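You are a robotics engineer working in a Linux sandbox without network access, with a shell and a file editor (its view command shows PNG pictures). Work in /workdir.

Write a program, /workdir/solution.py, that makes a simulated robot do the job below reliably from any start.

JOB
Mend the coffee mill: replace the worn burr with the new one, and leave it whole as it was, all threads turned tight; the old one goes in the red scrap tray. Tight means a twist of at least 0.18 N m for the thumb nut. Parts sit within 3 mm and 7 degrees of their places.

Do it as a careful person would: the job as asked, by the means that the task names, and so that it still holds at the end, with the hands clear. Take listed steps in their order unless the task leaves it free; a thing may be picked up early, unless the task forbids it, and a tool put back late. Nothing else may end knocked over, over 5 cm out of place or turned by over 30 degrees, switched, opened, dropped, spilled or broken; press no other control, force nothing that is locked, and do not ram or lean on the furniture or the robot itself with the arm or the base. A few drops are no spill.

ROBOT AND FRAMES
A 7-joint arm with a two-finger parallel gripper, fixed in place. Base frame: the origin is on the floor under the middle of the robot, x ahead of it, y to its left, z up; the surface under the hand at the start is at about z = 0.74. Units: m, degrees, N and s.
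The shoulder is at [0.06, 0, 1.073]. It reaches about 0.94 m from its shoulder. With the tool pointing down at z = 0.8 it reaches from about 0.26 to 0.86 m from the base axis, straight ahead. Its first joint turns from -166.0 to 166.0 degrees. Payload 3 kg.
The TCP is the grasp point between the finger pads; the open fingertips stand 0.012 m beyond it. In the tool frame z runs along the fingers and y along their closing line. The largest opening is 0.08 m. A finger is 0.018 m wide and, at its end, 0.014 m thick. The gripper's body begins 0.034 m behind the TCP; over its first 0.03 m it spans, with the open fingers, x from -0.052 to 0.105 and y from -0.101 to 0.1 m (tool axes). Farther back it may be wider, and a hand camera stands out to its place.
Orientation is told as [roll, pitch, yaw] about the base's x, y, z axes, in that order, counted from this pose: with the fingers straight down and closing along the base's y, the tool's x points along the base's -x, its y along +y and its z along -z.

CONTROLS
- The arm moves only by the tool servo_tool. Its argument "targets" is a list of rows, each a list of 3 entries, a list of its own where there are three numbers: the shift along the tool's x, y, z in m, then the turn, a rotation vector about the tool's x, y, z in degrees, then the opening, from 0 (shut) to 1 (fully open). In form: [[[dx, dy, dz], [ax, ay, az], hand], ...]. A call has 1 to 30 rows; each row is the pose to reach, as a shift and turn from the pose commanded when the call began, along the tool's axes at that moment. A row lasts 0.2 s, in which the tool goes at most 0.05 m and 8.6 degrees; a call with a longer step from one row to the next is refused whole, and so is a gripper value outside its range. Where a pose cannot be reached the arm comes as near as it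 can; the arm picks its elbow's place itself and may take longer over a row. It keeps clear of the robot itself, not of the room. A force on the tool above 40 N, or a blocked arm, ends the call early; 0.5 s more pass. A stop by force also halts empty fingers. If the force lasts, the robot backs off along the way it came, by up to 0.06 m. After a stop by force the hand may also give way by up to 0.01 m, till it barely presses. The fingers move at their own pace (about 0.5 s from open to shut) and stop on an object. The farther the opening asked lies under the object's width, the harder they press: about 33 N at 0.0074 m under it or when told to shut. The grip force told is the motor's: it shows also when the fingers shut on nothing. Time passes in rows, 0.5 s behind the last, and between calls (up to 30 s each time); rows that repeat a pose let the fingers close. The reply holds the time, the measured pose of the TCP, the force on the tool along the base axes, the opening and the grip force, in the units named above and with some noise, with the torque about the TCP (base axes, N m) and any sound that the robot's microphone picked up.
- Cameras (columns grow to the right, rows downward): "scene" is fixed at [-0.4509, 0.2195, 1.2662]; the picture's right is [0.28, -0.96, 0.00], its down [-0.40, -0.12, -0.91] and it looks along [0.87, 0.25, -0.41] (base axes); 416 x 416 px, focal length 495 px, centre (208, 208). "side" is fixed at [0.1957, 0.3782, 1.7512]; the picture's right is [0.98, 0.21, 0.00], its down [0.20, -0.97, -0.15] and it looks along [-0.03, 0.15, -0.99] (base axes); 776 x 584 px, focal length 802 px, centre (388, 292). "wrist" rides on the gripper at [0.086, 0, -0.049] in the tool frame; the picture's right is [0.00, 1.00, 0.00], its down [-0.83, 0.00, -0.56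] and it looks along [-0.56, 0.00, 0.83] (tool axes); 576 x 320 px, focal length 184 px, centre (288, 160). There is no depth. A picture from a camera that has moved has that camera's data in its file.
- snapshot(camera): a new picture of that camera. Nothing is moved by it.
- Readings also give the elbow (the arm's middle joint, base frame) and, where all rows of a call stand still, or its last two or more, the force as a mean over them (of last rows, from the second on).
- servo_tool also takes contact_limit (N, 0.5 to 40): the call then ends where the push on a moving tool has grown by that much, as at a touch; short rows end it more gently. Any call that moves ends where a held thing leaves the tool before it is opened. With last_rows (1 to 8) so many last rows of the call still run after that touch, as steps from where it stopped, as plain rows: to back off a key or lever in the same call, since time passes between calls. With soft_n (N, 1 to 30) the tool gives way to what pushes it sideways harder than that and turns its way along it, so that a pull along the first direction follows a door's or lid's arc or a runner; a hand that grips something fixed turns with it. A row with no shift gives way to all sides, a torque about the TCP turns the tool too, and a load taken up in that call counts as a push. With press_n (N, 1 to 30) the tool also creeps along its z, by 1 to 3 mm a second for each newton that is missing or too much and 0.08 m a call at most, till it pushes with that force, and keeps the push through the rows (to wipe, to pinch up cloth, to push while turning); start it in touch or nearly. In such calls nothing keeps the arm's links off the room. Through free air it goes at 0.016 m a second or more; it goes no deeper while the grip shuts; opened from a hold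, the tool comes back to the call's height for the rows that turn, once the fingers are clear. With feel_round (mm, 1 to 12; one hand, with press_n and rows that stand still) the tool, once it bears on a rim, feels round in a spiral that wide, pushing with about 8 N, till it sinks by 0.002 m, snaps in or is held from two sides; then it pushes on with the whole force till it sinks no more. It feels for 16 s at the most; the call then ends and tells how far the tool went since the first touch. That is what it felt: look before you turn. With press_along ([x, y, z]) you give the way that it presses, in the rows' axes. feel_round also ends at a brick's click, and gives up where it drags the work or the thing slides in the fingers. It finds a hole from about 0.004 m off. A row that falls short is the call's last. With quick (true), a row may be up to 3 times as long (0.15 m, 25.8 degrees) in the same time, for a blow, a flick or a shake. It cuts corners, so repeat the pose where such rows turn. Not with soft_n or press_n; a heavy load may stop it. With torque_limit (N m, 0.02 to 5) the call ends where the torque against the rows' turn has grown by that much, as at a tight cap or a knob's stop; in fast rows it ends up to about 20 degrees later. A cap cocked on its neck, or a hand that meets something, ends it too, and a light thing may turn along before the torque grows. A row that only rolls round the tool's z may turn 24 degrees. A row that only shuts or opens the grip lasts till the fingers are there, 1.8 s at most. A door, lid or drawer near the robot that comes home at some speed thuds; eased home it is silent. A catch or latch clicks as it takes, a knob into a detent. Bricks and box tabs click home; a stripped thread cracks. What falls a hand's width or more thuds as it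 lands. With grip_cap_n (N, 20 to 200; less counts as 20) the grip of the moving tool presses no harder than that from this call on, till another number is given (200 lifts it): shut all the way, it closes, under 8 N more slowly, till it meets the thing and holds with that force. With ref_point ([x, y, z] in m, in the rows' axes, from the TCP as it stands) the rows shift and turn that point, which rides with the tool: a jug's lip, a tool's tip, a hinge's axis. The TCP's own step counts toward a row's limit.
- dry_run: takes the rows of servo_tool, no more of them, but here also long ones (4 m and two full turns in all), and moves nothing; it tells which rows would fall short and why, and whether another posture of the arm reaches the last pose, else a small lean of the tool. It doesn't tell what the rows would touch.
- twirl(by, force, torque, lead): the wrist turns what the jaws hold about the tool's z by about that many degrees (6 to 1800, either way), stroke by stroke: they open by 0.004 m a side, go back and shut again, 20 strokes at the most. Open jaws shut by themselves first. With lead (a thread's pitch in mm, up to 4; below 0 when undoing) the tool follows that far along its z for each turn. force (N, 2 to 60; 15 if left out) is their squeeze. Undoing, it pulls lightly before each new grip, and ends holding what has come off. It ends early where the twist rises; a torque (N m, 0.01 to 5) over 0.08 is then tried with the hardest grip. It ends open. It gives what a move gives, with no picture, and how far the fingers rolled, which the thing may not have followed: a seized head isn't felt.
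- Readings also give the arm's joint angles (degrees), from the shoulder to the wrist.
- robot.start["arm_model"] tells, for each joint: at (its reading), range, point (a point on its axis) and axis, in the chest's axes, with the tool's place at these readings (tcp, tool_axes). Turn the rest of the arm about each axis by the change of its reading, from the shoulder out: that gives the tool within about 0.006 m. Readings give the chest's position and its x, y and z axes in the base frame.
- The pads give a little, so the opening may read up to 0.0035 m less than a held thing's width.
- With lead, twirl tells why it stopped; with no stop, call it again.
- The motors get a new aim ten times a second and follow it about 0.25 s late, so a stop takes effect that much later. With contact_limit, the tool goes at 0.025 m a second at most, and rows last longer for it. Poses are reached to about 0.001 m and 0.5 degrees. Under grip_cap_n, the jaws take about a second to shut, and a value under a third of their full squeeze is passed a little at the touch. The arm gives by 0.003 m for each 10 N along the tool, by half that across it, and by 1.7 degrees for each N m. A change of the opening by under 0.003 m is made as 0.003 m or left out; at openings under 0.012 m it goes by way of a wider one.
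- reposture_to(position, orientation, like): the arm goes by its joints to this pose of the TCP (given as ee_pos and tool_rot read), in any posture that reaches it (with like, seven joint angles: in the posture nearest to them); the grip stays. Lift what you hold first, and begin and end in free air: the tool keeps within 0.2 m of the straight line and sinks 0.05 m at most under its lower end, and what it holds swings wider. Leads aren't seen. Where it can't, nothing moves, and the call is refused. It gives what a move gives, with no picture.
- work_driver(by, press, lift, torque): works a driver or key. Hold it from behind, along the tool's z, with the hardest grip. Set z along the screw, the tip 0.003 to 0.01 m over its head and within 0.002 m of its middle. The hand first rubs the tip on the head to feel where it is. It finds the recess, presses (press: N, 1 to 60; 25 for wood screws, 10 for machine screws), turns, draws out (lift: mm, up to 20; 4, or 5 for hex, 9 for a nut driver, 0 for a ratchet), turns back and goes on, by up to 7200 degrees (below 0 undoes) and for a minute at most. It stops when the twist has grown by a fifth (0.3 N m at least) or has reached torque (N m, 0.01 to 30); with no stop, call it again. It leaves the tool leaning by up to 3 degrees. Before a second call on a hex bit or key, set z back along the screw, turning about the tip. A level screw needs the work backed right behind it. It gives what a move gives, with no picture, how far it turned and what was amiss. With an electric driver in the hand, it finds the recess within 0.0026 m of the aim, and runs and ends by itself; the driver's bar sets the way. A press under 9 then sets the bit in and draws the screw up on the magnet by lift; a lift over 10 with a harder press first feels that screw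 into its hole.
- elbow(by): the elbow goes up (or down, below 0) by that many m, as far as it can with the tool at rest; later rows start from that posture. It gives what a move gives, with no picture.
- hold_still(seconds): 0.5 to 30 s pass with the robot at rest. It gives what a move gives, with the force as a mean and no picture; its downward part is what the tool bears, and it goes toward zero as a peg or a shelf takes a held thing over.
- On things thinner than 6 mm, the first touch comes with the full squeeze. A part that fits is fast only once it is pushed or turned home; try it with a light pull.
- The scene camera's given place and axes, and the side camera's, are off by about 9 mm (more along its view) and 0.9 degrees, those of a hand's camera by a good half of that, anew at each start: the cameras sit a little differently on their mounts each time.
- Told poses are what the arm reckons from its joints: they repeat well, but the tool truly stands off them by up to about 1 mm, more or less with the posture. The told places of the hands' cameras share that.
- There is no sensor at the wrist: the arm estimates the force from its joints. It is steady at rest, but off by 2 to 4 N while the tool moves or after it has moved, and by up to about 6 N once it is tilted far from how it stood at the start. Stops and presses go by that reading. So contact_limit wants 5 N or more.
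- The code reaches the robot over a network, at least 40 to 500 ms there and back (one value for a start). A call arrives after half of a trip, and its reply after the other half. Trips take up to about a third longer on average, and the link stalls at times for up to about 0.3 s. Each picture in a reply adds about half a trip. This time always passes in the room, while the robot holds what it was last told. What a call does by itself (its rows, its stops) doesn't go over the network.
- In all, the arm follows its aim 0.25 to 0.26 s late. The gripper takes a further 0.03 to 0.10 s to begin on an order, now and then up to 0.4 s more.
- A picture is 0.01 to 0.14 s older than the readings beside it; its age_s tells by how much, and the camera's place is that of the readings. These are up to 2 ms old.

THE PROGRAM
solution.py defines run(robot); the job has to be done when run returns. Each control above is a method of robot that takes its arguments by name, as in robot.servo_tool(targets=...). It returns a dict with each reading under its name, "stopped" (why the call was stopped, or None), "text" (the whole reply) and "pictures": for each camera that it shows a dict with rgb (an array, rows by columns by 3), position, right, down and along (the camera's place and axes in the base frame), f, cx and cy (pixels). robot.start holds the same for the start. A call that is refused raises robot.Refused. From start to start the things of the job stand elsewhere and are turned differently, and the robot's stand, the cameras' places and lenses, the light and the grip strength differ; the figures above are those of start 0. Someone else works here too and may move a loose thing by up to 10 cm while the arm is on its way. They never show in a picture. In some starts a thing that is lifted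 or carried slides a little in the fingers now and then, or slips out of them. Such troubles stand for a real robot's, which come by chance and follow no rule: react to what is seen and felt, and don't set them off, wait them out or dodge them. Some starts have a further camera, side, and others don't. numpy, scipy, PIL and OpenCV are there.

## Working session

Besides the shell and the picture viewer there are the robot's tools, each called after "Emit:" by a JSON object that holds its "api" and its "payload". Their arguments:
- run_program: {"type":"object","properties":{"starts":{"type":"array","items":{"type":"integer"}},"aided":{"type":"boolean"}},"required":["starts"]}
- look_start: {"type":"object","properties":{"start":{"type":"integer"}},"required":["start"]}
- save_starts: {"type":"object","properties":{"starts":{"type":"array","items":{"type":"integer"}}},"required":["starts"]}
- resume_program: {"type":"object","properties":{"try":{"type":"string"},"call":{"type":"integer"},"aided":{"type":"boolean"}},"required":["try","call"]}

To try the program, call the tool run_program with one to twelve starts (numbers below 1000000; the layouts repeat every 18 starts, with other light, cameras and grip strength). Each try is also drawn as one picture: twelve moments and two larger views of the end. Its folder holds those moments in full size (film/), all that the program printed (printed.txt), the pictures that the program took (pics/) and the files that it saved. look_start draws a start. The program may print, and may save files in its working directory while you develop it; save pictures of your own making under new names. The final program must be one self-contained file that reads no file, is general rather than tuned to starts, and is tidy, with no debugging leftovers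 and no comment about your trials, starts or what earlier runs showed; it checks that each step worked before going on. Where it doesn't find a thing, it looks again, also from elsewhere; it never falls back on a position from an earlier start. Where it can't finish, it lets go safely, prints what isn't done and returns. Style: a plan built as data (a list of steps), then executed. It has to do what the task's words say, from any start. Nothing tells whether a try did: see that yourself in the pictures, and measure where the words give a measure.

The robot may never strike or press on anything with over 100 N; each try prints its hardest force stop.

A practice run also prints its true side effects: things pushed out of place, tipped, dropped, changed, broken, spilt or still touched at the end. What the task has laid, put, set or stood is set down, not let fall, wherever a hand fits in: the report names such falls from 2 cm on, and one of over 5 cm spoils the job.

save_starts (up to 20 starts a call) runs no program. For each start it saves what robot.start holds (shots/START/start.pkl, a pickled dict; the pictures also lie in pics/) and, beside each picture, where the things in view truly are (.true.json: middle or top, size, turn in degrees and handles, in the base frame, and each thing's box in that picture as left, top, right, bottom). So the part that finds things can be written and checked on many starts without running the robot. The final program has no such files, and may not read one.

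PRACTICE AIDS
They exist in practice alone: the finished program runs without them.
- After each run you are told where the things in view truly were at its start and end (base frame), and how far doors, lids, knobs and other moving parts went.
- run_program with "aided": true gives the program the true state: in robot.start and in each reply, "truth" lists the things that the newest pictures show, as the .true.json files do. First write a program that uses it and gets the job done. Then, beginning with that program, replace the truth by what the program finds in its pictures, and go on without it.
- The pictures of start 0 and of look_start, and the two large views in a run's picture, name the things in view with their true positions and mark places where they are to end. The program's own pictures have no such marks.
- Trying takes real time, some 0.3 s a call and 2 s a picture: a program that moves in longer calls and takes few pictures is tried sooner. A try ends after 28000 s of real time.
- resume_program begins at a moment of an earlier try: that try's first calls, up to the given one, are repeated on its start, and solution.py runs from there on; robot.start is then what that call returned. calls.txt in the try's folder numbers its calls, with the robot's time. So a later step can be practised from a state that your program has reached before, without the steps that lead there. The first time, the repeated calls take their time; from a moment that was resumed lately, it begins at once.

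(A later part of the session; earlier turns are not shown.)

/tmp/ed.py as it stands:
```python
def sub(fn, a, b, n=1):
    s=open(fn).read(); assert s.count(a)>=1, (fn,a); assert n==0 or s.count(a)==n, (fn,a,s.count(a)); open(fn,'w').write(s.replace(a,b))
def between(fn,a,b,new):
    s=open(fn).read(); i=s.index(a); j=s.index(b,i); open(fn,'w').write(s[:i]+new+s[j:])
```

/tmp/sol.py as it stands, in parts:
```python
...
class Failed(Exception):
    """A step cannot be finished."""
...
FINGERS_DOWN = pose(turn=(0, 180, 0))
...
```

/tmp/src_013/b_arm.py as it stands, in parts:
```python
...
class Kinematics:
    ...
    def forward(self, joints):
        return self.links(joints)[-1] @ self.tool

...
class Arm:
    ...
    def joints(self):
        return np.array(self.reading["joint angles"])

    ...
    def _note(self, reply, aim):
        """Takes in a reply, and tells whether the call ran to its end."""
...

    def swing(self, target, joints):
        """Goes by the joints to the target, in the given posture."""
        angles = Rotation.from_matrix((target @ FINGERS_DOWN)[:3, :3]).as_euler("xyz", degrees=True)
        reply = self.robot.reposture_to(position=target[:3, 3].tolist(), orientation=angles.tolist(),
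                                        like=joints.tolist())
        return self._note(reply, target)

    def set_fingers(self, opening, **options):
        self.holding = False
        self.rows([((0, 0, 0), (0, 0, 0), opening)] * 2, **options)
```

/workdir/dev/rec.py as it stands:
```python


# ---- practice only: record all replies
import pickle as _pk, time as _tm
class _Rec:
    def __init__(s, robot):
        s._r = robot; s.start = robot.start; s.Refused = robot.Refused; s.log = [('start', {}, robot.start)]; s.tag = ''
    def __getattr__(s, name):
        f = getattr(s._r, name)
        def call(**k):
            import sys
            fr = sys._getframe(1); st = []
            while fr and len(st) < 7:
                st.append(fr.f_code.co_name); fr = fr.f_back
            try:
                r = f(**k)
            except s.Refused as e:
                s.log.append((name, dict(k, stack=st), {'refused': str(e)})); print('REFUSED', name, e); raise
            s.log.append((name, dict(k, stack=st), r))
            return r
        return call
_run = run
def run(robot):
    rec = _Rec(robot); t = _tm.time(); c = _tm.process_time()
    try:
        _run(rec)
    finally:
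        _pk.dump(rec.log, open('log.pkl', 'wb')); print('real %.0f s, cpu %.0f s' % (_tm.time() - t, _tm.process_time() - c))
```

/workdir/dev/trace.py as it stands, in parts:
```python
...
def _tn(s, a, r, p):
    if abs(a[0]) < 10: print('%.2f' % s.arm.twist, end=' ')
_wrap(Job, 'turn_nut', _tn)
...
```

```bash
cd /workdir; cat > /tmp/e3.py <<'E'
import sys; sys.path.insert(0,'/tmp')
from ed import *
B='/workdir/src/b_arm.py'
between(B,'    def swing(self','    def set_fingers','''    def swing(self, target, joints, halvings=3):
        """Goes by the joints to the target, in the given posture; a way that is refused is gone in halves."""
        angles = Rotation.from_matrix((target @ FINGERS_DOWN)[:3, :3]).as_euler("xyz", degrees=True)
        with suppress(self.robot.Refused):
            return self._note(self.robot.reposture_to(
                position=target[:3, 3].tolist(), orientation=angles.tolist(), like=joints.tolist()), target)
        if not halvings:
            raise Failed("the arm finds no way there")
        halfway = (self.joints + joints) / 2
        return (self.swing(self.kinematics.forward(halfway), halfway, halvings - 1)
                and self.swing(target, joints, halvings - 1))

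''')
sub('/workdir/dev/trace.py',"if abs(a[0]) < 10: print('%.2f' % s.arm.twist, end=' ')","if abs(a[0]) < 10: print(int(np.clip(round((s.arm.width - .0244) * 1e4), 0, 9)), end='')")
E
python /tmp/e3.py; cat dev/mk.sh; sleep 420; cat /tmp/o1 /tmp/o2 | cut -c1-220
```

```text
#!/bin/sh
cd /workdir; cat src/*.py dev/trace.py "$@" dev/rec.py > solution.py; python -c "import ast;ast.parse(open('solution.py').read())"
58
new burr was NO 012_start0 27 False [(0.24, 60), (0.23, 95), (0.2, 0)] False ([0.363, 0.62, 0.762], 0, 'd 0.152') 69s
new burr was NO 012_start0 52 False [(0.28, 98), (0.26, 98), (0.24, 98)] False ([0.363, 0.62, 0.762], 0, 'd 0.230') 31s
thumb nut was NO 012_start0 148 False [(0.12, 90), (0.11, 0), (0.09, 180)] False ([-0.549, 0.754, 0.013], 90, 'd 0.774') 10s
thumb nut was NO 012_start0 198 False [(0.15, 90), (0.12, 90), (0.1, 90)] False ([-0.549, 0.754, 0.013], 90, 'd 1.058') 7s
thumb nut was NO 012_start0 224 False [] False ([-0.549, 0.754, 0.013], 90, 'd 0.980') 1s
thumb nut was NO 012_start0 268 False [(0.42, 81), (0.35, 90), (0.35, 90)] False ([-0.549, 0.754, 0.013], 90, 'd 1.228') 24s
thumb nut was yes 012_start0 294 False [(0.4, 71), (0.4, 90), (0.37, 90)] False ([-0.549, 0.754, 0.013], 90, 'd 1.251') 24s
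thumb nut was yes 012_start0 320 False [(0.45, 70), (0.39, 90), (0.33, 90)] False ([-0.549, 0.754, 0.013], 90, 'd 1.205') 23s
thumb nut was yes 012_start0 359 False [(0.37, 90), (0.36, 90), (0.34, 90)] False ([-0.549, 0.754, 0.013], 90, 'd 1.251') 25s
thumb nut was yes 012_start0 384 False [(0.34, 90), (0.32, 90), (0.31, 90)] False ([-0.549, 0.754, 0.013], 90, 'd 1.207') 26s
thumb nut was NO 012_start1 123 False [(0.06, 180), (0.05, 90), (0.04, 0)] False ([0.092, 0.13, 0.059], 90, 'd 0.642') 6s
thumb nut was yes 012_start10 107 True [(0.75, 0), (0.57, 180), (0.37, 90)] [0.477 0.387 0.748] ([0.478, 0.387, 0.747], 0, 'd 0.002') 2s
mill crank was NO 012_start10 164 False [(0.1, 168), (0.09, 168), (0.08, 168)] False ([0.721, 0.086, 0.754], 90, 'd 0.269') 23s
mill crank was yes 012_start14 119 False [] False ([0.562, 0.354, 0.751], 90, 'd 0.190') 63s
thumb nut was yes 012_start15 116 False [(0.43, 103), (0.28, 99)] False ([0.134, 0.377, 0.007], 0, 'd 0.315') 15s
thumb nut was yes 012_start2 127 True [(0.8, 0), (0.64, 180), (0.36, 90)] [0.239 0.601 0.748] ([0.239, 0.602, 0.747], 0, 'd 0.001') 2s
58
new burr was NO 012_start0 38 False [(0.32, 98), (0.3, 98), (0.26, 98)] False ([0.363, 0.62, 0.762], 0, 'd 0.280') 38s
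new burr was yes 012_start0 65 True [(0.53, 0), (0.27, 98), (0.2, 98)] [0.362 0.62  0.762] ([0.363, 0.62, 0.762], 0, 'd 0.001') 10s
thumb nut was NO 012_start0 171 False [(0.27, 90), (0.23, 90), (0.22, 90)] False ([-0.549, 0.754, 0.013], 90, 'd 0.843') 12s
thumb nut was NO 012_start0 216 False [] False ([-0.549, 0.754, 0.013], 90, 'd 0.787') 1s
thumb nut was NO 012_start0 238 False [(0.04, 90), (0.02, 0), (0.02, 90)] False ([-0.549, 0.754, 0.013], 90, 'd 0.630') 5s
thumb nut was yes 012_start0 276 False [(0.35, 90), (0.33, 90), (0.32, 90)] False ([-0.549, 0.754, 0.013], 90, 'd 1.226') 28s
thumb nut was NO 012_start0 311 False [(0.44, 90), (0.35, 90), (0.33, 90)] False ([-0.549, 0.754, 0.013], 90, 'd 1.252') 24s
thumb nut was yes 012_start0 338 False [(0.39, 90), (0.38, 76), (0.36, 90)] False ([-0.549, 0.754, 0.013], 90, 'd 1.252') 25s
thumb nut was NO 012_start0 377 False [(0.37, 90), (0.34, 90), (0.33, 0)] False ([-0.549, 0.754, 0.013], 90, 'd 1.302') 16s
thumb nut was NO 012_start1 109 False [(0.23, 90), (0.21, 0), (0.19, 180)] False ([0.092, 0.13, 0.059], 90, 'd 0.614') 9s
thumb nut was NO 012_start1 137 False [(0.16, 90), (0.11, 0), (0.1, 180)] False ([0.092, 0.13, 0.059], 90, 'd 0.656') 10s
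mill crank was NO 012_start10 148 False [(0.25, 71)] False ([0.721, 0.086, 0.754], 90, 'd 0.356') 103s
mill crank was yes 012_start10 178 False [] False ([0.721, 0.086, 0.754], 90, 'd 0.401') 53s
thumb nut was NO 012_start15 106 False [(0.18, 90), (0.14, 90), (0.13, 123)] False ([0.134, 0.377, 0.007], 0, 'd 0.397') 9s
thumb nut was yes 012_start2 102 True [(0.8, 0), (0.63, 180), (0.28, 90)] [0.252 0.595 0.748] ([0.252, 0.596, 0.747], 0, 'd 0.001') 2s
worn burr was NO 012_start2 169 False [(0.01, 0), (0.01, 0), (0.0, 0)] False ([0.386, 0.471, 0.859], 39, 'd 0.054') 20s
```

```bash
sleep 200; cat /tmp/o1 /tmp/o2 | cut -c1-220 | grep -v "012_start0 \|012_start1 " | awk 'NR>0' | tail -42 | cut -c1-170; cd /workdir; sh dev/mk.sh
```

```text
58
thumb nut was yes 012_start10 107 True [(0.75, 0), (0.57, 180), (0.37, 90)] [0.477 0.387 0.748] ([0.478, 0.387, 0.747], 0, 'd 0.002') 2s
mill crank was NO 012_start10 164 False [(0.1, 168), (0.09, 168), (0.08, 168)] False ([0.721, 0.086, 0.754], 90, 'd 0.269') 23s
mill crank was yes 012_start14 119 False [] False ([0.562, 0.354, 0.751], 90, 'd 0.190') 63s
thumb nut was yes 012_start15 116 False [(0.43, 103), (0.28, 99)] False ([0.134, 0.377, 0.007], 0, 'd 0.315') 15s
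thumb nut was yes 012_start2 127 True [(0.8, 0), (0.64, 180), (0.36, 90)] [0.239 0.601 0.748] ([0.239, 0.602, 0.747], 0, 'd 0.001') 2s
worn burr was yes 012_start2 181 True [(0.6, 39), (0.33, 13)] [0.386 0.47  0.859] ([0.386, 0.471, 0.859], 39, 'd 0.024') 181s
thumb nut was yes 012_start4 101 True [(0.83, 0), (0.57, 180), (0.44, 90)] [0.324 0.585 0.747] ([0.325, 0.584, 0.747], 0, 'd 0.001') 2s
new burr was yes 013_start20 152 True [(0.49, 98), (0.33, 98), (0.31, 98)] [0.532 0.392 0.753] ([0.531, 0.393, 0.753], 99, 'd 0.012') 7s
new burr was yes 013_start20 201 True [(0.51, 3), (0.29, 45), (0.27, 131)] [0.383 0.495 0.843] ([0.381, 0.495, 0.844], 0, 'd 0.002') 82s
new burr was yes 013_start24 151 True [(0.56, 0), (0.29, 98), (0.24, 98)] [0.226 0.574 0.763] ([0.225, 0.574, 0.762], 0, 'd 0.002') 10s
new burr was yes 013_start24 192 True [(0.53, 0), (0.28, 98), (0.24, 98)] [0.226 0.574 0.762] ([0.225, 0.574, 0.762], 0, 'd 0.002') 11s
58
mill crank was NO 012_start10 148 False [(0.25, 71)] False ([0.721, 0.086, 0.754], 90, 'd 0.356') 103s
mill crank was yes 012_start10 178 False [] False ([0.721, 0.086, 0.754], 90, 'd 0.401') 53s
thumb nut was NO 012_start15 106 False [(0.18, 90), (0.14, 90), (0.13, 123)] False ([0.134, 0.377, 0.007], 0, 'd 0.397') 9s
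thumb nut was yes 012_start2 102 True [(0.8, 0), (0.63, 180), (0.28, 90)] [0.252 0.595 0.748] ([0.252, 0.596, 0.747], 0, 'd 0.001') 2s
worn burr was NO 012_start2 169 False [(0.01, 0), (0.01, 0), (0.0, 0)] False ([0.386, 0.471, 0.859], 39, 'd 0.054') 20s
new burr was yes 012_start2 231 False [(0.24, 95), (0.21, 98), (0.18, 16)] False ([0.719, 0.537, 0.753], 99, 'd 0.340') 105s
mill crank was yes 012_start5 117 True [(0.73, 90), (0.59, 73), (0.39, 90)] [ 0.523 -0.503  0.751] ([0.522, -0.504, 0.751], 90, 'd 0.036') 31s
new burr was yes 013_start20 176 True [(0.58, 0), (0.32, 98), (0.17, 98)] [0.23  0.632 0.762] ([0.229, 0.633, 0.762], 0, 'd 0.009') 12s
thumb nut was yes 013_start22 103 True [(0.77, 0), (0.56, 180), (0.38, 90)] [0.317 0.665 0.748] ([0.318, 0.666, 0.747], 0, 'd 0.004') 3s
new burr was yes 013_start24 170 True [(0.55, 0), (0.27, 98), (0.25, 98)] [0.226 0.574 0.763] ([0.225, 0.574, 0.762], 0, 'd 0.001') 9s
new burr was yes 013_start24 213 True [(0.53, 0), (0.29, 98), (0.25, 98)] [0.226 0.574 0.762] ([0.225, 0.574, 0.762], 0, 'd 0.001') 9s
new burr was yes 013_start24 256 True [(0.55, 0), (0.28, 98), (0.24, 98)] [0.226 0.574 0.762] ([0.225, 0.574, 0.762], 0, 'd 0.002') 8s
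new burr was yes 013_start24 303 True [(0.53, 0), (0.3, 98), (0.25, 98)] [0.223 0.575 0.763] ([0.222, 0.575, 0.762], 0, 'd 0.002') 7s
new burr was yes 013_start26 163 True [(0.53, 0), (0.23, 98), (0.22, 98)] [0.334 0.391 0.762] ([0.333, 0.391, 0.762], 0, 'd 0.001') 9s
new burr was yes 013_start28 149 True [(0.44, 0), (0.33, 44), (0.32, 98)] [0.611 0.309 0.762] ([0.611, 0.309, 0.762], 0, 'd 0.011') 50s
new burr was yes 013_start28 201 True [(0.52, 0), (0.28, 98), (0.27, 98)] [0.612 0.309 0.762] ([0.611, 0.309, 0.762], 0, 'd 0.010') 10s
```

Emit:
{"api": "run_program", "payload": {"starts": [30,31,32,33,34,35,36,37,38,39,40,41], "aided": true}}

```text
start 30: the program ran to its end; ended at 483 s after 289 calls; force stops 0; side effects: none; picture: runs/014_start30/film.png
truly, at the start (base frame, m): new burr middle [0.758, -0.088, 0.762], turned -154.0 degrees; mill crank middle [0.7, 0.012, 0.882], turned -30.0 degrees; thumb nut middle [0.67, 0.03, 0.89], turned -90.0 degrees; worn burr middle [0.67, 0.03, 0.844], turned -90.0 degrees; scrap top [0.656, -0.134, 0.744], turned -2.0 degrees
truly, at the end (base frame, m): new burr middle [0.67, 0.03, 0.844], turned -167.0 degrees; mill crank middle [0.7, 0.013, 0.882], turned -30.0 degrees; thumb nut middle [0.67, 0.03, 0.89], turned -77.0 degrees; worn burr middle [0.656, -0.133, 0.766], turned -33.0 degrees; scrap top [0.656, -0.134, 0.744], turned -2.0 degrees; red scrap tray middle [0.656, -0.134, 0.75], turned -2.0 degrees; fermenting jar leaflet middle [0.956, 0.05, 0.873], turned 90.0 degrees

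# survey 0.0   spot mill [(0.67, 0), (0.34, 0), (0.29, 0)] (0.6789 0.0247 0.7400 t0 y0) 
  spot leaflet stand [(0.87, 0), (0.56, 0), (0.5, 0)] (0.9541 0.0488 0.7401 t0 y0) 
  spot scrap tray [(0.8, 0), (0.4, 0), (0.31, 0)] (0.6561 -0.1340 0.7401 t0 y-2) 
  spot new burr [(0.63, 0), (0.27, 0), (0.25, 0)] (0.7589 -0.0886 0.7401 t0 y0) 

# take thumb nut 37.5 -0.4 0.3 0.8 1.6 2.3 3.0 4.0 4.6 5.2 6.0 6.6 
# park thumb nut 163.4   carry stance 0.000 sw0 lean-0 [0.587 0.189 0.755]
  hold moved [0.4 0.  0.6] [-0. -0. -0.]
  short -0.9 (goal tilt 0)

# park crank 177.1   plan_grasp stance 0.011 sw0 lean-0 [0.67  0.029 0.882]
  on spindle crank -0.8 0.1
  carry stance 0.000 sw0 lean0 [0.754 0.189 0.755]
  hold moved [ 0.1 -0.2 -0.9] [0.1 2.4 0.3]
  short -0.4 (goal tilt 0)

# scrap worn burr 212.9   plan_grasp stance 0.020 sw0 lean-0 [0.67  0.029 0.865]
  on spindle worn burr 0.5 
  carry stance 0.000 sw0 lean-0 [ 0.656 -0.134  0.787]
  hold moved [ 0.2 -0.   0.6] [-0.  -0.2 -0. ]
  spot scrap tray [(0.73, 0), (0.45, 0), (0.19, 0)] (0.6564 -0.1353 0.7401 t0 y2) 
  short -0.1 (goal tilt 0)

# put_on new burr 242.0   plan_grasp stance 0.008 sw0 lean-10 [ 0.759 -0.089  0.784]
  spot new burr [(0.72, 0), (0.21, 0), (0.19, 0)] (0.7582 -0.0884 0.7401 t0 y0) 
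  carry stance 0.019 sw0 lean-10 [0.67  0.029 0.867]
  short -0.3 (goal tilt 0)
  on spindle new burr 1.0 

# put_on crank 269.0   plan_grasp stance 0.009 sw0 lean-0 [0.754 0.189 0.755]
  spot crank [(0.87, 0), (0.51, 0), (0.29, 0)] (0.7551 0.1875 0.7401 t0 y120) 
  hold moved [-0.   0.1 -0.4] [-0.   0.9 -0.4]
  short 25.6 (goal tilt 0)
  felt z0.1412  it sank and bears again, or is held from 
  on spindle crank -0.4 0.5

# put_on thumb nut 303.4   plan_grasp stance 0.000 sw0 lean-0 [0.586 0.189 0.755]
  spot thumb nut [(0.89, 0), (0.3, 0), (0.13, 0)] (0.5881 0.1890 0.7401 t0 y0) 
  carry stance 0.000 sw0 lean0 [0.671 0.029 0.904]
  short 0.3 (goal tilt 0)
  on spindle thumb nut 7.0 

# run_down 326.1 7.9 7.1 6.4 5.7 5.0 4.4 3.8 2.9 2.3 1.5 0.8 0.2 0.3 
# tighten 453.3 0.2 66300036663036
# check_mill 473.9   on spindle thumb nut -0.6 
  on spindle crank -0.4 0.2

# check_scrap worn burr 475.6   spot scrap tray [(0.74, 0), (0.24, 0), (0.2, 0)] (0.6587 -0.1324 0.7401 t0 y-2) 
  spot worn burr [(0.84, 0), (0.46, 0), (0.1, 0)] (0.6551 -0.1343 0.7441 t0 y0) 
The mill has its new burr, and the worn one is in the scrap tray.

# withdraw 478.7 real 1045 s, cpu 69 s

start 31: the program ran to its end; ended at 583 s after 308 calls; force stops 0; side effects: none; picture: runs/014_start31/film.png
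truly, at the start (base frame, m): new burr middle [0.25, 0.575, 0.762], turned 71.0 degrees; mill crank middle [0.451, 0.61, 0.882], turned 15.0 degrees; thumb nut middle [0.417, 0.601, 0.89], turned -45.0 degrees; worn burr middle [0.417, 0.601, 0.844], turned -45.0 degrees; scrap top [0.55, 0.527, 0.744], turned 50.0 degrees
truly, at the end (base frame, m): new burr middle [0.417, 0.601, 0.844], turned 176.0 degrees; mill crank middle [0.45, 0.61, 0.882], turned 15.0 degrees; thumb nut middle [0.417, 0.601, 0.89], turned -143.0 degrees; worn burr middle [0.551, 0.532, 0.766], turned -114.0 degrees; scrap top [0.55, 0.527, 0.744], turned 50.0 degrees; red scrap tray middle [0.55, 0.527, 0.75], turned 50.0 degrees; fermenting jar leaflet middle [0.605, 0.818, 0.873], turned 135.0 degrees
nce 0.001 sw0 lean-0 [0.258 0.702 0.756]
  hold moved [-0.3 -0.1 -0.5] [0. 0. 0.]
  short -0.3 (goal tilt 0)

# park crank 199.3   plan_grasp stance 0.011 sw0 lean-0 [0.418 0.602 0.883]
  on spindle crank -0.7 0.1
  carry stance 0.007 sw0 lean-0 [0.446 0.426 0.756]
  hold moved [ 0.3  0.1 -1.1] [-0.1  3.8 -0.1]
  short -0.7 (goal tilt 0)

# scrap worn burr 230.2   plan_grasp stance 0.020 sw0 lean-0 [0.418 0.602 0.866]
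  on spindle worn burr 0.3 
  carry stance 0.000 sw0 lean-0 [0.552 0.531 0.788]
  spot scrap tray [(0.79, 0), (0.4, 0), (0.31, 0)] (0.5505 0.5314 0.7411 t0 y51) 
  short 0.3 (goal tilt 0)

# put_on new burr 258.9   plan_grasp stance 0.000 sw0 lean-0 [0.249 0.574 0.784]
  spot new burr [(0.36, 0), (0.22, 0), (0.22, 0)] NO TRUE c[0.25, 0.575, 0.762] t0 y71.0
  reach_for False 
  lying new burr [(0.58, 0), (0.42, 98), (0.29, 98)] (0.2498 0.5756 0.7411 t0 y0)
  examine new burr [(0.62, 0), (0.18, 98), (0.17, 98)] ('(0.2504 0.5756 0.7411 t0 y0)', array([0.2504, 0.5756, 0.7636])) TRUE c[0.25, 0.575, 0.762] t0 y71.0
  plan_grasp stance 0.000 sw0 lean-0 [0.25  0.576 0.784]
  spot new burr [(0.43, 0), (0.23, 0), (0.23, 0)] (0.2493 0.5754 0.7411 t0 y-0) 
  carry stance 0.020 sw0 lean-0 [0.418 0.602 0.866]
  hold moved [-0.4 -0.  -0.6] [ 0.  -0.1 -0. ]
  short 0.5 (goal tilt 0)
  on spindle new burr 1.6 

# put_on crank 354.8   plan_grasp stance 0.009 sw0 lean-0 [0.446 0.426 0.756]
  spot crank [(0.83, 0), (0.36, 0), (0.35, 0)] (0.4477 0.4259 0.7411 t0 y134) 
  hold moved [-0.1  0.2 -0.9] [ 0.   1.8 -0.4]
  short 0.9 (goal tilt 0)
  felt z0.1417  it sank and bears again, or is held from 
  on spindle crank -0.9 0.3

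# put_on thumb nut 392.8   plan_grasp stance 0.000 sw0 lean-0 [0.258 0.702 0.756]
  spot thumb nut [(0.9, 0), (0.25, 0), (0.03, 0)] (0.2572 0.7005 0.7411 t0 y-0) 
  carry stance 0.000 sw0 lean-0 [0.418 0.602 0.906]
  hold moved [-0.3 -0.  -0.6] [-0.   0.2  0. ]
  short 3.3 (goal tilt 0)
  felt z0.1649  it sank and bears again, or is held from 
  on spindle thumb nut 6.3 

# run_down 425.0 8.1 7.5 6.9 6.3 5.4 4.7 3.9 3.5 2.6 1.8 1.0 0.5 0.6 
# tighten 556.1 0.2 268762247
# check_mill 572.4   on spindle thumb nut -1.4 
  on spindle crank -1.1 0.1

# check_scrap worn burr 575.6   spot scrap tray [(0.88, 0), (0.3, 0), (0.28, 0)] (0.5541 0.5298 0.7411 t0 y50) 
  spot worn burr [(0.84, 0), (0.38, 0), (0.05, 0)] (0.5525 0.5325 0.7451 t0 y-0) 
The mill has its new burr, and the worn one is in the scrap tray.

# withdraw 578.7 real 1317 s, cpu 114 s

start 32: the program ran to its end; ended at 497 s after 287 calls; force stops 0; side effects: none; picture: runs/014_start32/film.png
truly, at the start (base frame, m): new burr middle [0.3, 0.525, 0.762], turned -76.0 degrees; mill crank middle [0.486, 0.575, 0.882], turned 15.0 degrees; thumb nut middle [0.453, 0.566, 0.89], turned -45.0 degrees; worn burr middle [0.453, 0.566, 0.844], turned -45.0 degrees; scrap top [0.583, 0.465, 0.744], turned -32.0 degrees
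truly, at the end (base frame, m): new burr middle [0.453, 0.566, 0.844], turned -2.0 degrees; mill crank middle [0.486, 0.574, 0.882], turned 15.0 degrees; thumb nut middle [0.453, 0.566, 0.89], turned -123.0 degrees; worn burr middle [0.581, 0.467, 0.766], turned 28.0 degrees; scrap top [0.583, 0.465, 0.744], turned -32.0 degrees; red scrap tray middle [0.583, 0.465, 0.75], turned -32.0 degrees; fermenting jar leaflet middle [0.641, 0.782, 0.873], turned 135.0 degrees

# survey 0.0   spot mill [(0.66, 0), (0.33, 0), (0.32, 0)] (0.4544 0.5734 0.7400 t0 y45) 
  spot leaflet stand [(0.88, 0), (0.49, 0), (0.44, 0)] (0.6397 0.7806 0.7398 t0 y45) 
  spot scrap tray [(0.78, 0), (0.43, 0), (0.38, 0)] (0.5809 0.4677 0.7398 t0 y148) 
  spot new burr [(0.68, 0), (0.23, 0), (0.22, 0)] (0.2992 0.5240 0.7398 t0 y0) 

# take thumb nut 39.1 -0.5 0.5 1.2 1.9 2.6 3.3 3.9 4.6 5.6 5.8 6.7 
# park thumb nut 168.1   carry stance 0.000 sw0 lean-0 [0.309 0.683 0.754]
  short -0.3 (goal tilt 0)

# park crank 189.1   plan_grasp stance 0.011 sw0 lean-0 [0.453 0.566 0.881]
  on spindle crank -1.1 0.1
  carry stance 0.008 sw0 lean-0 [0.473 0.386 0.754]
  hold moved [ 0.2 -0.2 -1.5] [0.1 4.2 0.3]
  short 0.0 (goal tilt 0)

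# scrap worn burr 217.0   plan_grasp stance 0.020 sw0 lean-0 [0.453 0.566 0.865]
  on spindle worn burr -1.3 
  carry stance 0.000 sw0 lean0 [0.581 0.467 0.787]
  spot scrap tray [(0.79, 0), (0.29, 0), (0.19, 0)] (0.5854 0.4664 0.7398 t0 y148) 
  short -1.2 (goal tilt 0)

# put_on new burr 247.2   plan_grasp stance 0.000 sw0 lean-0 [0.299 0.524 0.783]
  spot new burr [(0.49, 0), (0.23, 0), (0.21, 0)] (0.3001 0.5247 0.7398 t0 y-0) 
  carry stance 0.020 sw0 lean-0 [0.453 0.566 0.865]
  hold moved [-0.2 -0.2 -0.4] [0.1 0.  0. ]
  short 0.1 (goal tilt 0)
  on spindle new burr 1.3 

# put_on crank 278.9   plan_grasp stance 0.009 sw0 lean-0 [0.473 0.386 0.754]
  spot crank [(0.85, 0), (0.45, 0), (0.37, 0)] (0.4745 0.3855 0.7398 t0 y135) 
  hold moved [-0.4  0.1 -1.3] [ 0.   1.4 -0.2]
  short 26.0 (goal tilt 0)
  felt z0.1408  it sank and bears again, or is held from 
  on spindle crank 0.0 -0.0

# put_on thumb nut 316.3   plan_grasp stance 0.000 sw0 lean-0 [0.309 0.682 0.754]
  spot thumb nut [(0.84, 0), (0.09, 0)] (0.3095 0.6837 0.7398 t0 y0) 
  carry stance 0.000 sw0 lean0 [0.453 0.566 0.904]
  hold moved [ 0.3 -0.1  0.5] [ 0.   0.1 -0. ]
  short -0.0 (goal tilt 0)
  on spindle thumb nut 6.8 

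# run_down 339.3 7.9 7.3 6.5 5.7 4.9 5.1 3.9 2.9 2.5 1.9 1.2 0.6 0.5 
# tighten 469.4 0.6 004884004
# check_mill 485.4   on spindle thumb nut -0.4 
  on spindle crank -0.5 0.2

# check_scrap worn burr 488.6   spot scrap tray [(0.9, 0), (0.27, 0), (0.24, 0)] (0.5851 0.4673 0.7398 t0 y148) 
  spot worn burr [(0.86, 0), (0.44, 0), (0.07, 0)] (0.5814 0.4677 0.7438 t0 y0) 
The mill has its new burr, and the worn one is in the scrap tray.

# withdraw 493.2 real 1031 s, cpu 69 s

start 33: the program ran to its end; ended at 755 s after 358 calls; force stops 0; side effects: none; picture: runs/014_start33/film.png
truly, at the start (base frame, m): new burr middle [0.595, 0.618, 0.762], turned -123.0 degrees; mill crank middle [0.451, 0.61, 0.882], turned 15.0 degrees; thumb nut middle [0.417, 0.601, 0.89], turned -45.0 degrees; worn burr middle [0.417, 0.601, 0.844], turned -45.0 degrees; scrap top [0.45, 0.433, 0.744], turned 58.0 degrees; red scrap tray middle [0.45, 0.433, 0.75], turned 58.0 degrees
truly, at the end (base frame, m): new burr middle [0.417, 0.601, 0.844], turned 117.0 degrees; mill crank middle [0.451, 0.61, 0.882], turned 14.0 degrees; thumb nut middle [0.417, 0.601, 0.89], turned -81.0 degrees; worn burr middle [0.45, 0.431, 0.766], turned 13.0 degrees; scrap top [0.45, 0.433, 0.744], turned 58.0 degrees; red scrap tray middle [0.45, 0.433, 0.75], turned 58.0 degrees
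ry stance 0.000 sw0 lean-0 [0.449 0.431 0.786]
  hold moved [-0.5  0.4 -0.8] [-0.3 -0.1  0. ]
  spot scrap tray [(0.55, 0), (0.2, 0), (0.14, 0)] (0.4493 0.4337 0.7396 t0 y58) 
  short -0.3 (goal tilt 0)

# put_on new burr 264.9   plan_grasp stance 0.010 sw30 lean-10 [0.595 0.617 0.784]
  spot new burr [(0.74, 0), (0.27, 0), (0.26, 0)] (0.5938 0.6184 0.7396 t0 y0) 
  carry stance 0.019 sw0 lean-10 [0.417 0.601 0.866]
  short 0.1 (goal tilt 0)
  on spindle new burr None 
  examine new burr [(0.47, 1), (0.27, 162), (0.26, 16)] ('(0.4163 0.6011 0.8210 t0 y-0)', array([0.4163, 0.6011, 0.8435])) TRUE c[0.417, 0.601, 0.844] t0 y-33.0
  plan_grasp stance 0.021 sw0 lean-0 [0.416 0.601 0.864]
  on spindle new burr None 
  reach_for False 
  examine new burr [(0.46, 2), (0.23, 163), (0.15, 96)] ('(0.4163 0.6013 0.8212 t0 y-0)', array([0.4163, 0.6013, 0.8437])) TRUE c[0.417, 0.601, 0.844] t0 y-33.0
  plan_grasp stance 0.020 sw0 lean-0 [0.416 0.601 0.864]
  on spindle new burr -1.5 
  carry stance 0.020 sw0 lean-0 [0.417 0.6   0.865]
  hold moved [-0.5 -0.1 -1. ] [0.1 0.1 0. ]
  short -0.6 (goal tilt 0)
  on spindle new burr None 
  examine new burr [(0.47, 1), (0.29, 129), (0.22, 161)] ('(0.4162 0.6010 0.8215 t0 y-0)', array([0.4162, 0.601 , 0.844 ])) TRUE c[0.417, 0.601, 0.844] t0 y87.0
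  plan_grasp stance 0.020 sw0 lean-0 [0.416 0.601 0.865]
  on spindle new burr 1.0 
  carry stance 0.020 sw0 lean0 [0.416 0.601 0.865]
  hold moved [0.5 0.1 1. ] [-0.  -0.1 -0. ]
  short 0.3 (goal tilt 0)
  on spindle new burr -1.0 

# put_on crank 497.4   plan_grasp stance 0.009 sw0 lean10 [0.193 0.693 0.755]
  spot crank [(0.85, 0), (0.35, 0), (0.32, 0)] (0.1927 0.6933 0.7396 t0 y45) 
  short -0.3 (goal tilt 0)
  on spindle crank 0.3 -0.1

# put_on thumb nut 552.5   plan_grasp stance 0.000 sw0 lean-0 [0.249 0.665 0.754]
  spot thumb nut [(0.79, 0), (0.24, 0), (0.17, 0)] (0.2480 0.6651 0.7396 t0 y0) 
  carry stance 0.000 sw0 lean0 [0.416 0.601 0.904]
  short 0.3 (goal tilt 0)
  on spindle thumb nut 7.2 

# run_down 578.5 8.1 7.4 6.5 5.8 5.3 4.1 3.7 2.9 2.3 1.9 1.2 0.3 0.0 
# tighten 715.5 0.0 5550002555202555202
# check_mill 744.3   on spindle thumb nut -0.5 
  on spindle crank -1.0 -0.2

# check_scrap worn burr 745.5   spot scrap tray [(0.54, 0), (0.19, 0), (0.15, 0)] (0.4505 0.4340 0.7396 t0 y58) 
  spot worn burr [(0.74, 0), (0.3, 0), (0.1, 0)] (0.4492 0.4295 0.7436 t0 y-0) 
The mill has its new burr, and the worn one is in the scrap tray.

# withdraw 750.3 real 1731 s, cpu 274 s

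start 34: the program ran to its end; ended at 520 s after 294 calls; force stops 0; side effects: none; picture: runs/014_start34/film.png
truly, at the start (base frame, m): new burr middle [0.383, 0.554, 0.762], turned -108.0 degrees; mill crank middle [0.486, 0.645, 0.882], turned 15.0 degrees; thumb nut middle [0.453, 0.636, 0.89], turned -45.0 degrees; worn burr middle [0.453, 0.636, 0.844], turned -45.0 degrees; scrap top [0.566, 0.592, 0.748], turned 40.0 degrees
truly, at the end (base frame, m): new burr middle [0.453, 0.636, 0.844], turned -19.0 degrees; mill crank middle [0.486, 0.645, 0.882], turned 14.0 degrees; thumb nut middle [0.453, 0.636, 0.89], turned 12.0 degrees; worn burr middle [0.576, 0.585, 0.769], turned -49.0 degrees; scrap top [0.566, 0.592, 0.748], turned 39.0 degrees; red scrap tray middle [0.566, 0.591, 0.754], turned 39.0 degrees; fermenting jar leaflet middle [0.641, 0.853, 0.873], turned 135.0 degrees

# survey 0.0   spot mill [(0.67, 0), (0.38, 0), (0.3, 0)] (0.4555 0.6411 0.7400 t0 y45) 
  spot leaflet stand [(0.83, 0), (0.55, 0), (0.35, 0)] (0.6387 0.8523 0.7389 t0 y46) 
  spot scrap tray [(0.82, 0), (0.42, 0), (0.36, 0)] (0.5691 0.5932 0.7389 t0 y40) 
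  spot new burr [(0.72, 0), (0.22, 0), (0.17, 0)] (0.3840 0.5526 0.7389 t0 y0) 

# take thumb nut 40.3 -0.3 0.2 1.0 1.7 2.4 3.1 3.9 4.5 5.4 6.1 6.7 
# park thumb nut 174.5   carry stance 0.000 sw0 lean-0 [0.282 0.688 0.753]
  hold moved [0.5 0.1 1. ] [-0.  -0.2 -0. ]
  short -0.4 (goal tilt 0)

# park crank 190.6   plan_grasp stance 0.011 sw0 lean-0 [0.454 0.636 0.88 ]
  on spindle crank -0.3 0.2
  carry stance 0.005 sw0 lean-0 [0.49  0.46  0.753]
  hold moved [ 0.7  0.  -0.4] [ 0.   3.8 -0. ]
  short -0.6 (goal tilt 0)

# scrap worn burr 225.3   plan_grasp stance 0.020 sw0 lean-0 [0.454 0.636 0.864]
  on spindle worn burr -0.5 
  carry stance 0.015 sw0 lean-0 [0.575 0.586 0.786]
  hold moved [-0.3 -0.  -0.4] [-0.  -0.1 -0. ]
  spot scrap tray [(0.79, 0), (0.31, 0), (0.28, 0)] (0.5647 0.5928 0.7389 t0 y39) 
  short 3.6 (goal tilt 0)

# put_on new burr 254.8   plan_grasp stance 0.017 sw0 lean-20 [0.384 0.553 0.784]
  spot new burr [(0.55, 0), (0.15, 0), (0.15, 0)] (0.3839 0.5533 0.7389 t0 y0) 
  carry stance 0.017 sw0 lean-20 [0.454 0.635 0.866]
  hold moved [0.2 0.2 0.4] [-0.2  0.   0.1]
  short -0.4 (goal tilt 0)
  on spindle new burr 1.4 

# put_on crank 291.9   plan_grasp stance 0.009 sw0 lean-10 [0.49  0.46  0.755]
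  spot crank [(0.88, 0), (0.39, 0), (0.33, 0)] (0.4909 0.4598 0.7389 t0 y135) 
  hold moved [-0.7  0.  -0.3] [ 0.  -1.8 -0.2]
  short 0.4 (goal tilt 0)
  on spindle crank 1.5 0.7

# put_on thumb nut 331.5   plan_grasp stance 0.000 sw0 lean-0 [0.282 0.688 0.753]
  spot thumb nut [(0.91, 0), (0.27, 0), (0.11, 0)] (0.2824 0.6887 0.7389 t0 y0) 
  carry stance 0.000 sw0 lean-0 [0.454 0.636 0.903]
  short 0.5 (goal tilt 0)
  on spindle thumb nut 7.1 

# run_down 355.6 7.4 7.0 6.0 5.6 4.9 4.2 3.4 2.9 1.8 1.3 0.4 -0.2 -0.2 
# tighten 483.2 -0.0 6622226662226662226
# check_mill 511.1   on spindle thumb nut -0.3 
  on spindle crank -0.5 -0.1

# check_scrap worn burr 512.1   spot scrap tray [(0.87, 0), (0.34, 0), (0.21, 0)] (0.5682 0.5931 0.7389 t0 y39) 
  spot worn burr [(0.81, 0), (0.43, 0), (0.15, 0)] (0.5781 0.5833 0.7429 t0 y-0) 
The mill has its new burr, and the worn one is in the scrap tray.

# withdraw 515.5 real 1149 s, cpu 85 s

start 35: the program ran to its end; ended at 707 s after 410 calls; force stops 0; side effects: none; picture: runs/014_start35/film.png
truly, at the start (base frame, m): new burr middle [0.29, 0.536, 0.762], turned -163.0 degrees; mill crank middle [0.451, 0.61, 0.882], turned 15.0 degrees; thumb nut middle [0.417, 0.601, 0.89], turned -45.0 degrees; worn burr middle [0.417, 0.601, 0.844], turned -45.0 degrees; scrap top [0.285, 0.753, 0.744], turned 5.0 degrees
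truly, at the end (base frame, m): new burr middle [0.417, 0.601, 0.844], turned -119.0 degrees; mill crank middle [0.451, 0.609, 0.882], turned 12.0 degrees; thumb nut middle [0.417, 0.601, 0.89], turned -112.0 degrees; worn burr middle [0.286, 0.754, 0.766], turned -27.0 degrees; scrap top [0.285, 0.753, 0.744], turned 5.0 degrees; red scrap tray middle [0.285, 0.753, 0.75], turned 5.0 degrees; tower ring middle [0.085, 0.827, 0.75], turned -45.0 degrees; tower ring middle [0.208, 0.951, 0.75], turned -45.0 degrees; fermenting jar leaflet middle [0.605, 0.818, 0.873], turned 135.0 degrees; amber coffee chamber middle [0.031, 0.972, 0.773], turned -45.0 degrees
.1   carry stance 0.002 sw0 lean0 [0.46  0.429 0.754]
  short -0.1 (goal tilt 0)

# park crank 209.0   plan_grasp stance 0.011 sw0 lean-0 [0.416 0.6   0.881]
  on spindle crank -1.2 -0.0
  carry stance 0.006 sw0 lean-0 [0.565 0.524 0.754]
  hold moved [ 0.1  0.1 -1.4] [ 0.   3.9 -0.1]
  short -0.4 (goal tilt 0)

# scrap worn burr 241.6   plan_grasp stance 0.020 sw0 lean-0 [0.416 0.6   0.864]
  on spindle worn burr -0.1 
  carry stance 0.000 sw0 lean-0 [0.284 0.753 0.786]
  spot scrap tray [(0.81, 0), (0.26, 0), (0.22, 0)] (0.2836 0.7510 0.7392 t0 y5) 
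  short -0.1 (goal tilt 0)

# put_on new burr 274.6   plan_grasp stance 0.000 sw0 lean-0 [0.289 0.534 0.782]
  spot new burr [(0.58, 0), (0.25, 0), (0.19, 0)] (0.3239 0.4890 0.7392 t0 y0) 
  reach_for False 
  plan_grasp stance 0.000 sw0 lean-0 [0.324 0.489 0.782]
  spot new burr [(0.52, 0), (0.21, 0), (0.21, 0)] (0.3313 0.4781 0.7392 t0 y-0) 
  reach_for False 
  plan_grasp stance 0.000 sw0 lean-0 [0.331 0.478 0.782]
  spot new burr [(0.64, 0), (0.22, 0), (0.21, 0)] (0.3323 0.4785 0.7392 t0 y0) 
  carry stance 0.020 sw0 lean0 [0.417 0.601 0.864]
  hold moved [0.6 0.1 1.1] [-0.1 -0.   0. ]
  short -0.9 (goal tilt 0)
  on spindle new burr 0.7 

# put_on crank 318.3   plan_grasp stance 0.009 sw0 lean-10 [0.564 0.524 0.755]
  spot crank [(0.8, 0), (0.41, 0), (0.36, 0)] (0.5644 0.5234 0.7392 t0 y104) 
  hold moved [-0.5 -0.4 -1.3] [0.2 0.8 0.7]
  short 1.0 (goal tilt 0)
  felt z0.1422  it sank and bears again, or is held from 
  on spindle crank -0.8 0.6

# put_on thumb nut 362.2   plan_grasp stance 0.000 sw0 lean-0 [0.46  0.428 0.754]
  spot thumb nut [(0.93, 0), (0.33, 0), (0.22, 0)] (0.4598 0.4266 0.7392 t0 y-0) 
  carry stance 0.000 sw0 lean-0 [0.416 0.601 0.904]
  hold moved [-0.5  0.1 -0.9] [-0.   0.2  0. ]
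  short 1.4 (goal tilt 0)
  felt z0.1648  it sank and bears again, or is held from 
  on spindle thumb nut 6.6 

# run_down 396.6 7.9 7.2 6.9 6.0 4.6 4.0 3.2 2.3 2.0 
# tighten 496.8 2.2 44444444444444444444444444444444444444441.4 77777777777777777777777777777777777777770.3 7777777777777777777777777777777777774222-0.3 77742247774227
# check_mill 691.8   on spindle thumb nut -1.6 
  on spindle crank -0.9 -3.2

# check_scrap worn burr 694.8   spot scrap tray [(0.91, 0), (0.43, 0), (0.25, 0)] (0.2851 0.7537 0.7392 t0 y5) 
  spot worn burr [(0.74, 0), (0.35, 0), (0.18, 0)] (0.2849 0.7512 0.7432 t0 y-0) 
The mill has its new burr, and the worn one is in the scrap tray.

# withdraw 700.8 real 1561 s, cpu 71 s

start 36: the program ran to its end; ended at 1533 s after 445 calls; force stops 2, the hardest at 46 N; side effects: none; picture: runs/014_start36/film.png
truly, at the start (base frame, m): new burr middle [0.363, 0.62, 0.762], turned -120.0 degrees; mill crank middle [0.221, 0.574, 0.882], turned -75.0 degrees; thumb nut middle [0.212, 0.608, 0.89], turned -135.0 degrees; worn burr middle [0.212, 0.608, 0.844], turned -135.0 degrees; scrap top [0.086, 0.515, 0.744], turned -53.0 degrees; fermenting jar leaflet middle [0.429, 0.42, 0.873], turned 45.0 degrees
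truly, at the end (base frame, m): new burr middle [0.212, 0.609, 0.844], turned -154.0 degrees; mill crank middle [0.214, 0.573, 0.881], turned -88.0 degrees; thumb nut middle [0.021, 0.616, 0.747], turned -94.0 degrees; worn burr middle [0.088, 0.519, 0.766], turned -146.0 degrees; scrap top [0.086, 0.515, 0.744], turned -53.0 degrees; fermenting jar leaflet middle [0.428, 0.421, 0.873], turned 45.0 degrees; coffee tower leaflet middle [0.788, 0.768, 0.873], turned -135.0 degrees; tower ring middle [0.562, 0.817, 0.75], turned -135.0 degrees; airlock holder middle [0.81, 0.484, 0.753], turned 45.0 degrees; chilli jar middle [0.757, 0.318, 0.793], turned 45.0 degrees; lid insert middle [0.626, 0.286, 0.748], turned -135.0 degrees
it sank and bears again, or is held from 
  on spindle new burr 2.0 

# put_on crank 461.2   plan_grasp stance 0.020 sw0 lean10 [0.113 0.723 0.755]
  spot crank [(0.83, 0), (0.35, 0), (0.27, 0)] (0.1137 0.7228 0.7397 t0 y-91) 
  short 24.8 (goal tilt 0)
  felt z0.1430  it sank and bears again, or is held from 
  on spindle crank None 
  examine crank [(0.42, 90), (0.42, 90), (0.38, 90)] NO TRUE c[0.221, 0.574, 0.881] t5 y-76.0
  lying crank [(0.4, 90), (0.4, 90), (0.35, 73)] (0.2818 0.5875 0.7509 t90 y-78)
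  examine crank [(0.33, 0), (0.33, 90), (0.32, 73)] NO TRUE c[0.221, 0.574, 0.881] t5 y-76.0
  lying crank [(0.35, 73), (0.34, 73), (0.32, 73)] (0.2572 0.6433 0.7497 t73 y130)
  lying crank [(0.4, 73), (0.37, 90), (0.36, 90)] (0.0360 0.5495 0.7497 t73 y35)
  examine crank [(0.38, 90), (0.34, 90), (0.34, 90)] NO TRUE c[0.221, 0.574, 0.881] t5 y-76.0
  lying crank [(0.41, 90), (0.33, 0), (0.33, 0)] (0.0501 0.4945 0.7549 t90 y-56)
  examine crank [(0.39, 90), (0.28, 90), (0.26, 73)] NO TRUE c[0.221, 0.574, 0.881] t5 y-76.0
  lying crank [(0.43, 73), (0.43, 73), (0.42, 73)] (0.2850 0.5686 0.7497 t73 y-77)
  examine crank [(0.36, 90), (0.36, 73), (0.36, 73)] NO TRUE c[0.222, 0.574, 0.881] t5 y-75.0
  examine crank [(0.36, 90), (0.36, 73), (0.36, 73)] NO TRUE c[0.222, 0.574, 0.88] t5 y-73.0
  examine crank [(0.3, 90), (0.29, 90), (0.29, 0)] NO TRUE c[0.222, 0.574, 0.88] t5 y-73.0
  lying crank [(0.46, 73), (0.41, 73), (0.41, 90)] (0.2888 0.5730 0.7497 t73 y-79)
  examine crank [(0.37, 90), (0.36, 90), (0.34, 73)] NO TRUE c[0.214, 0.573, 0.881] t5 y-88.0
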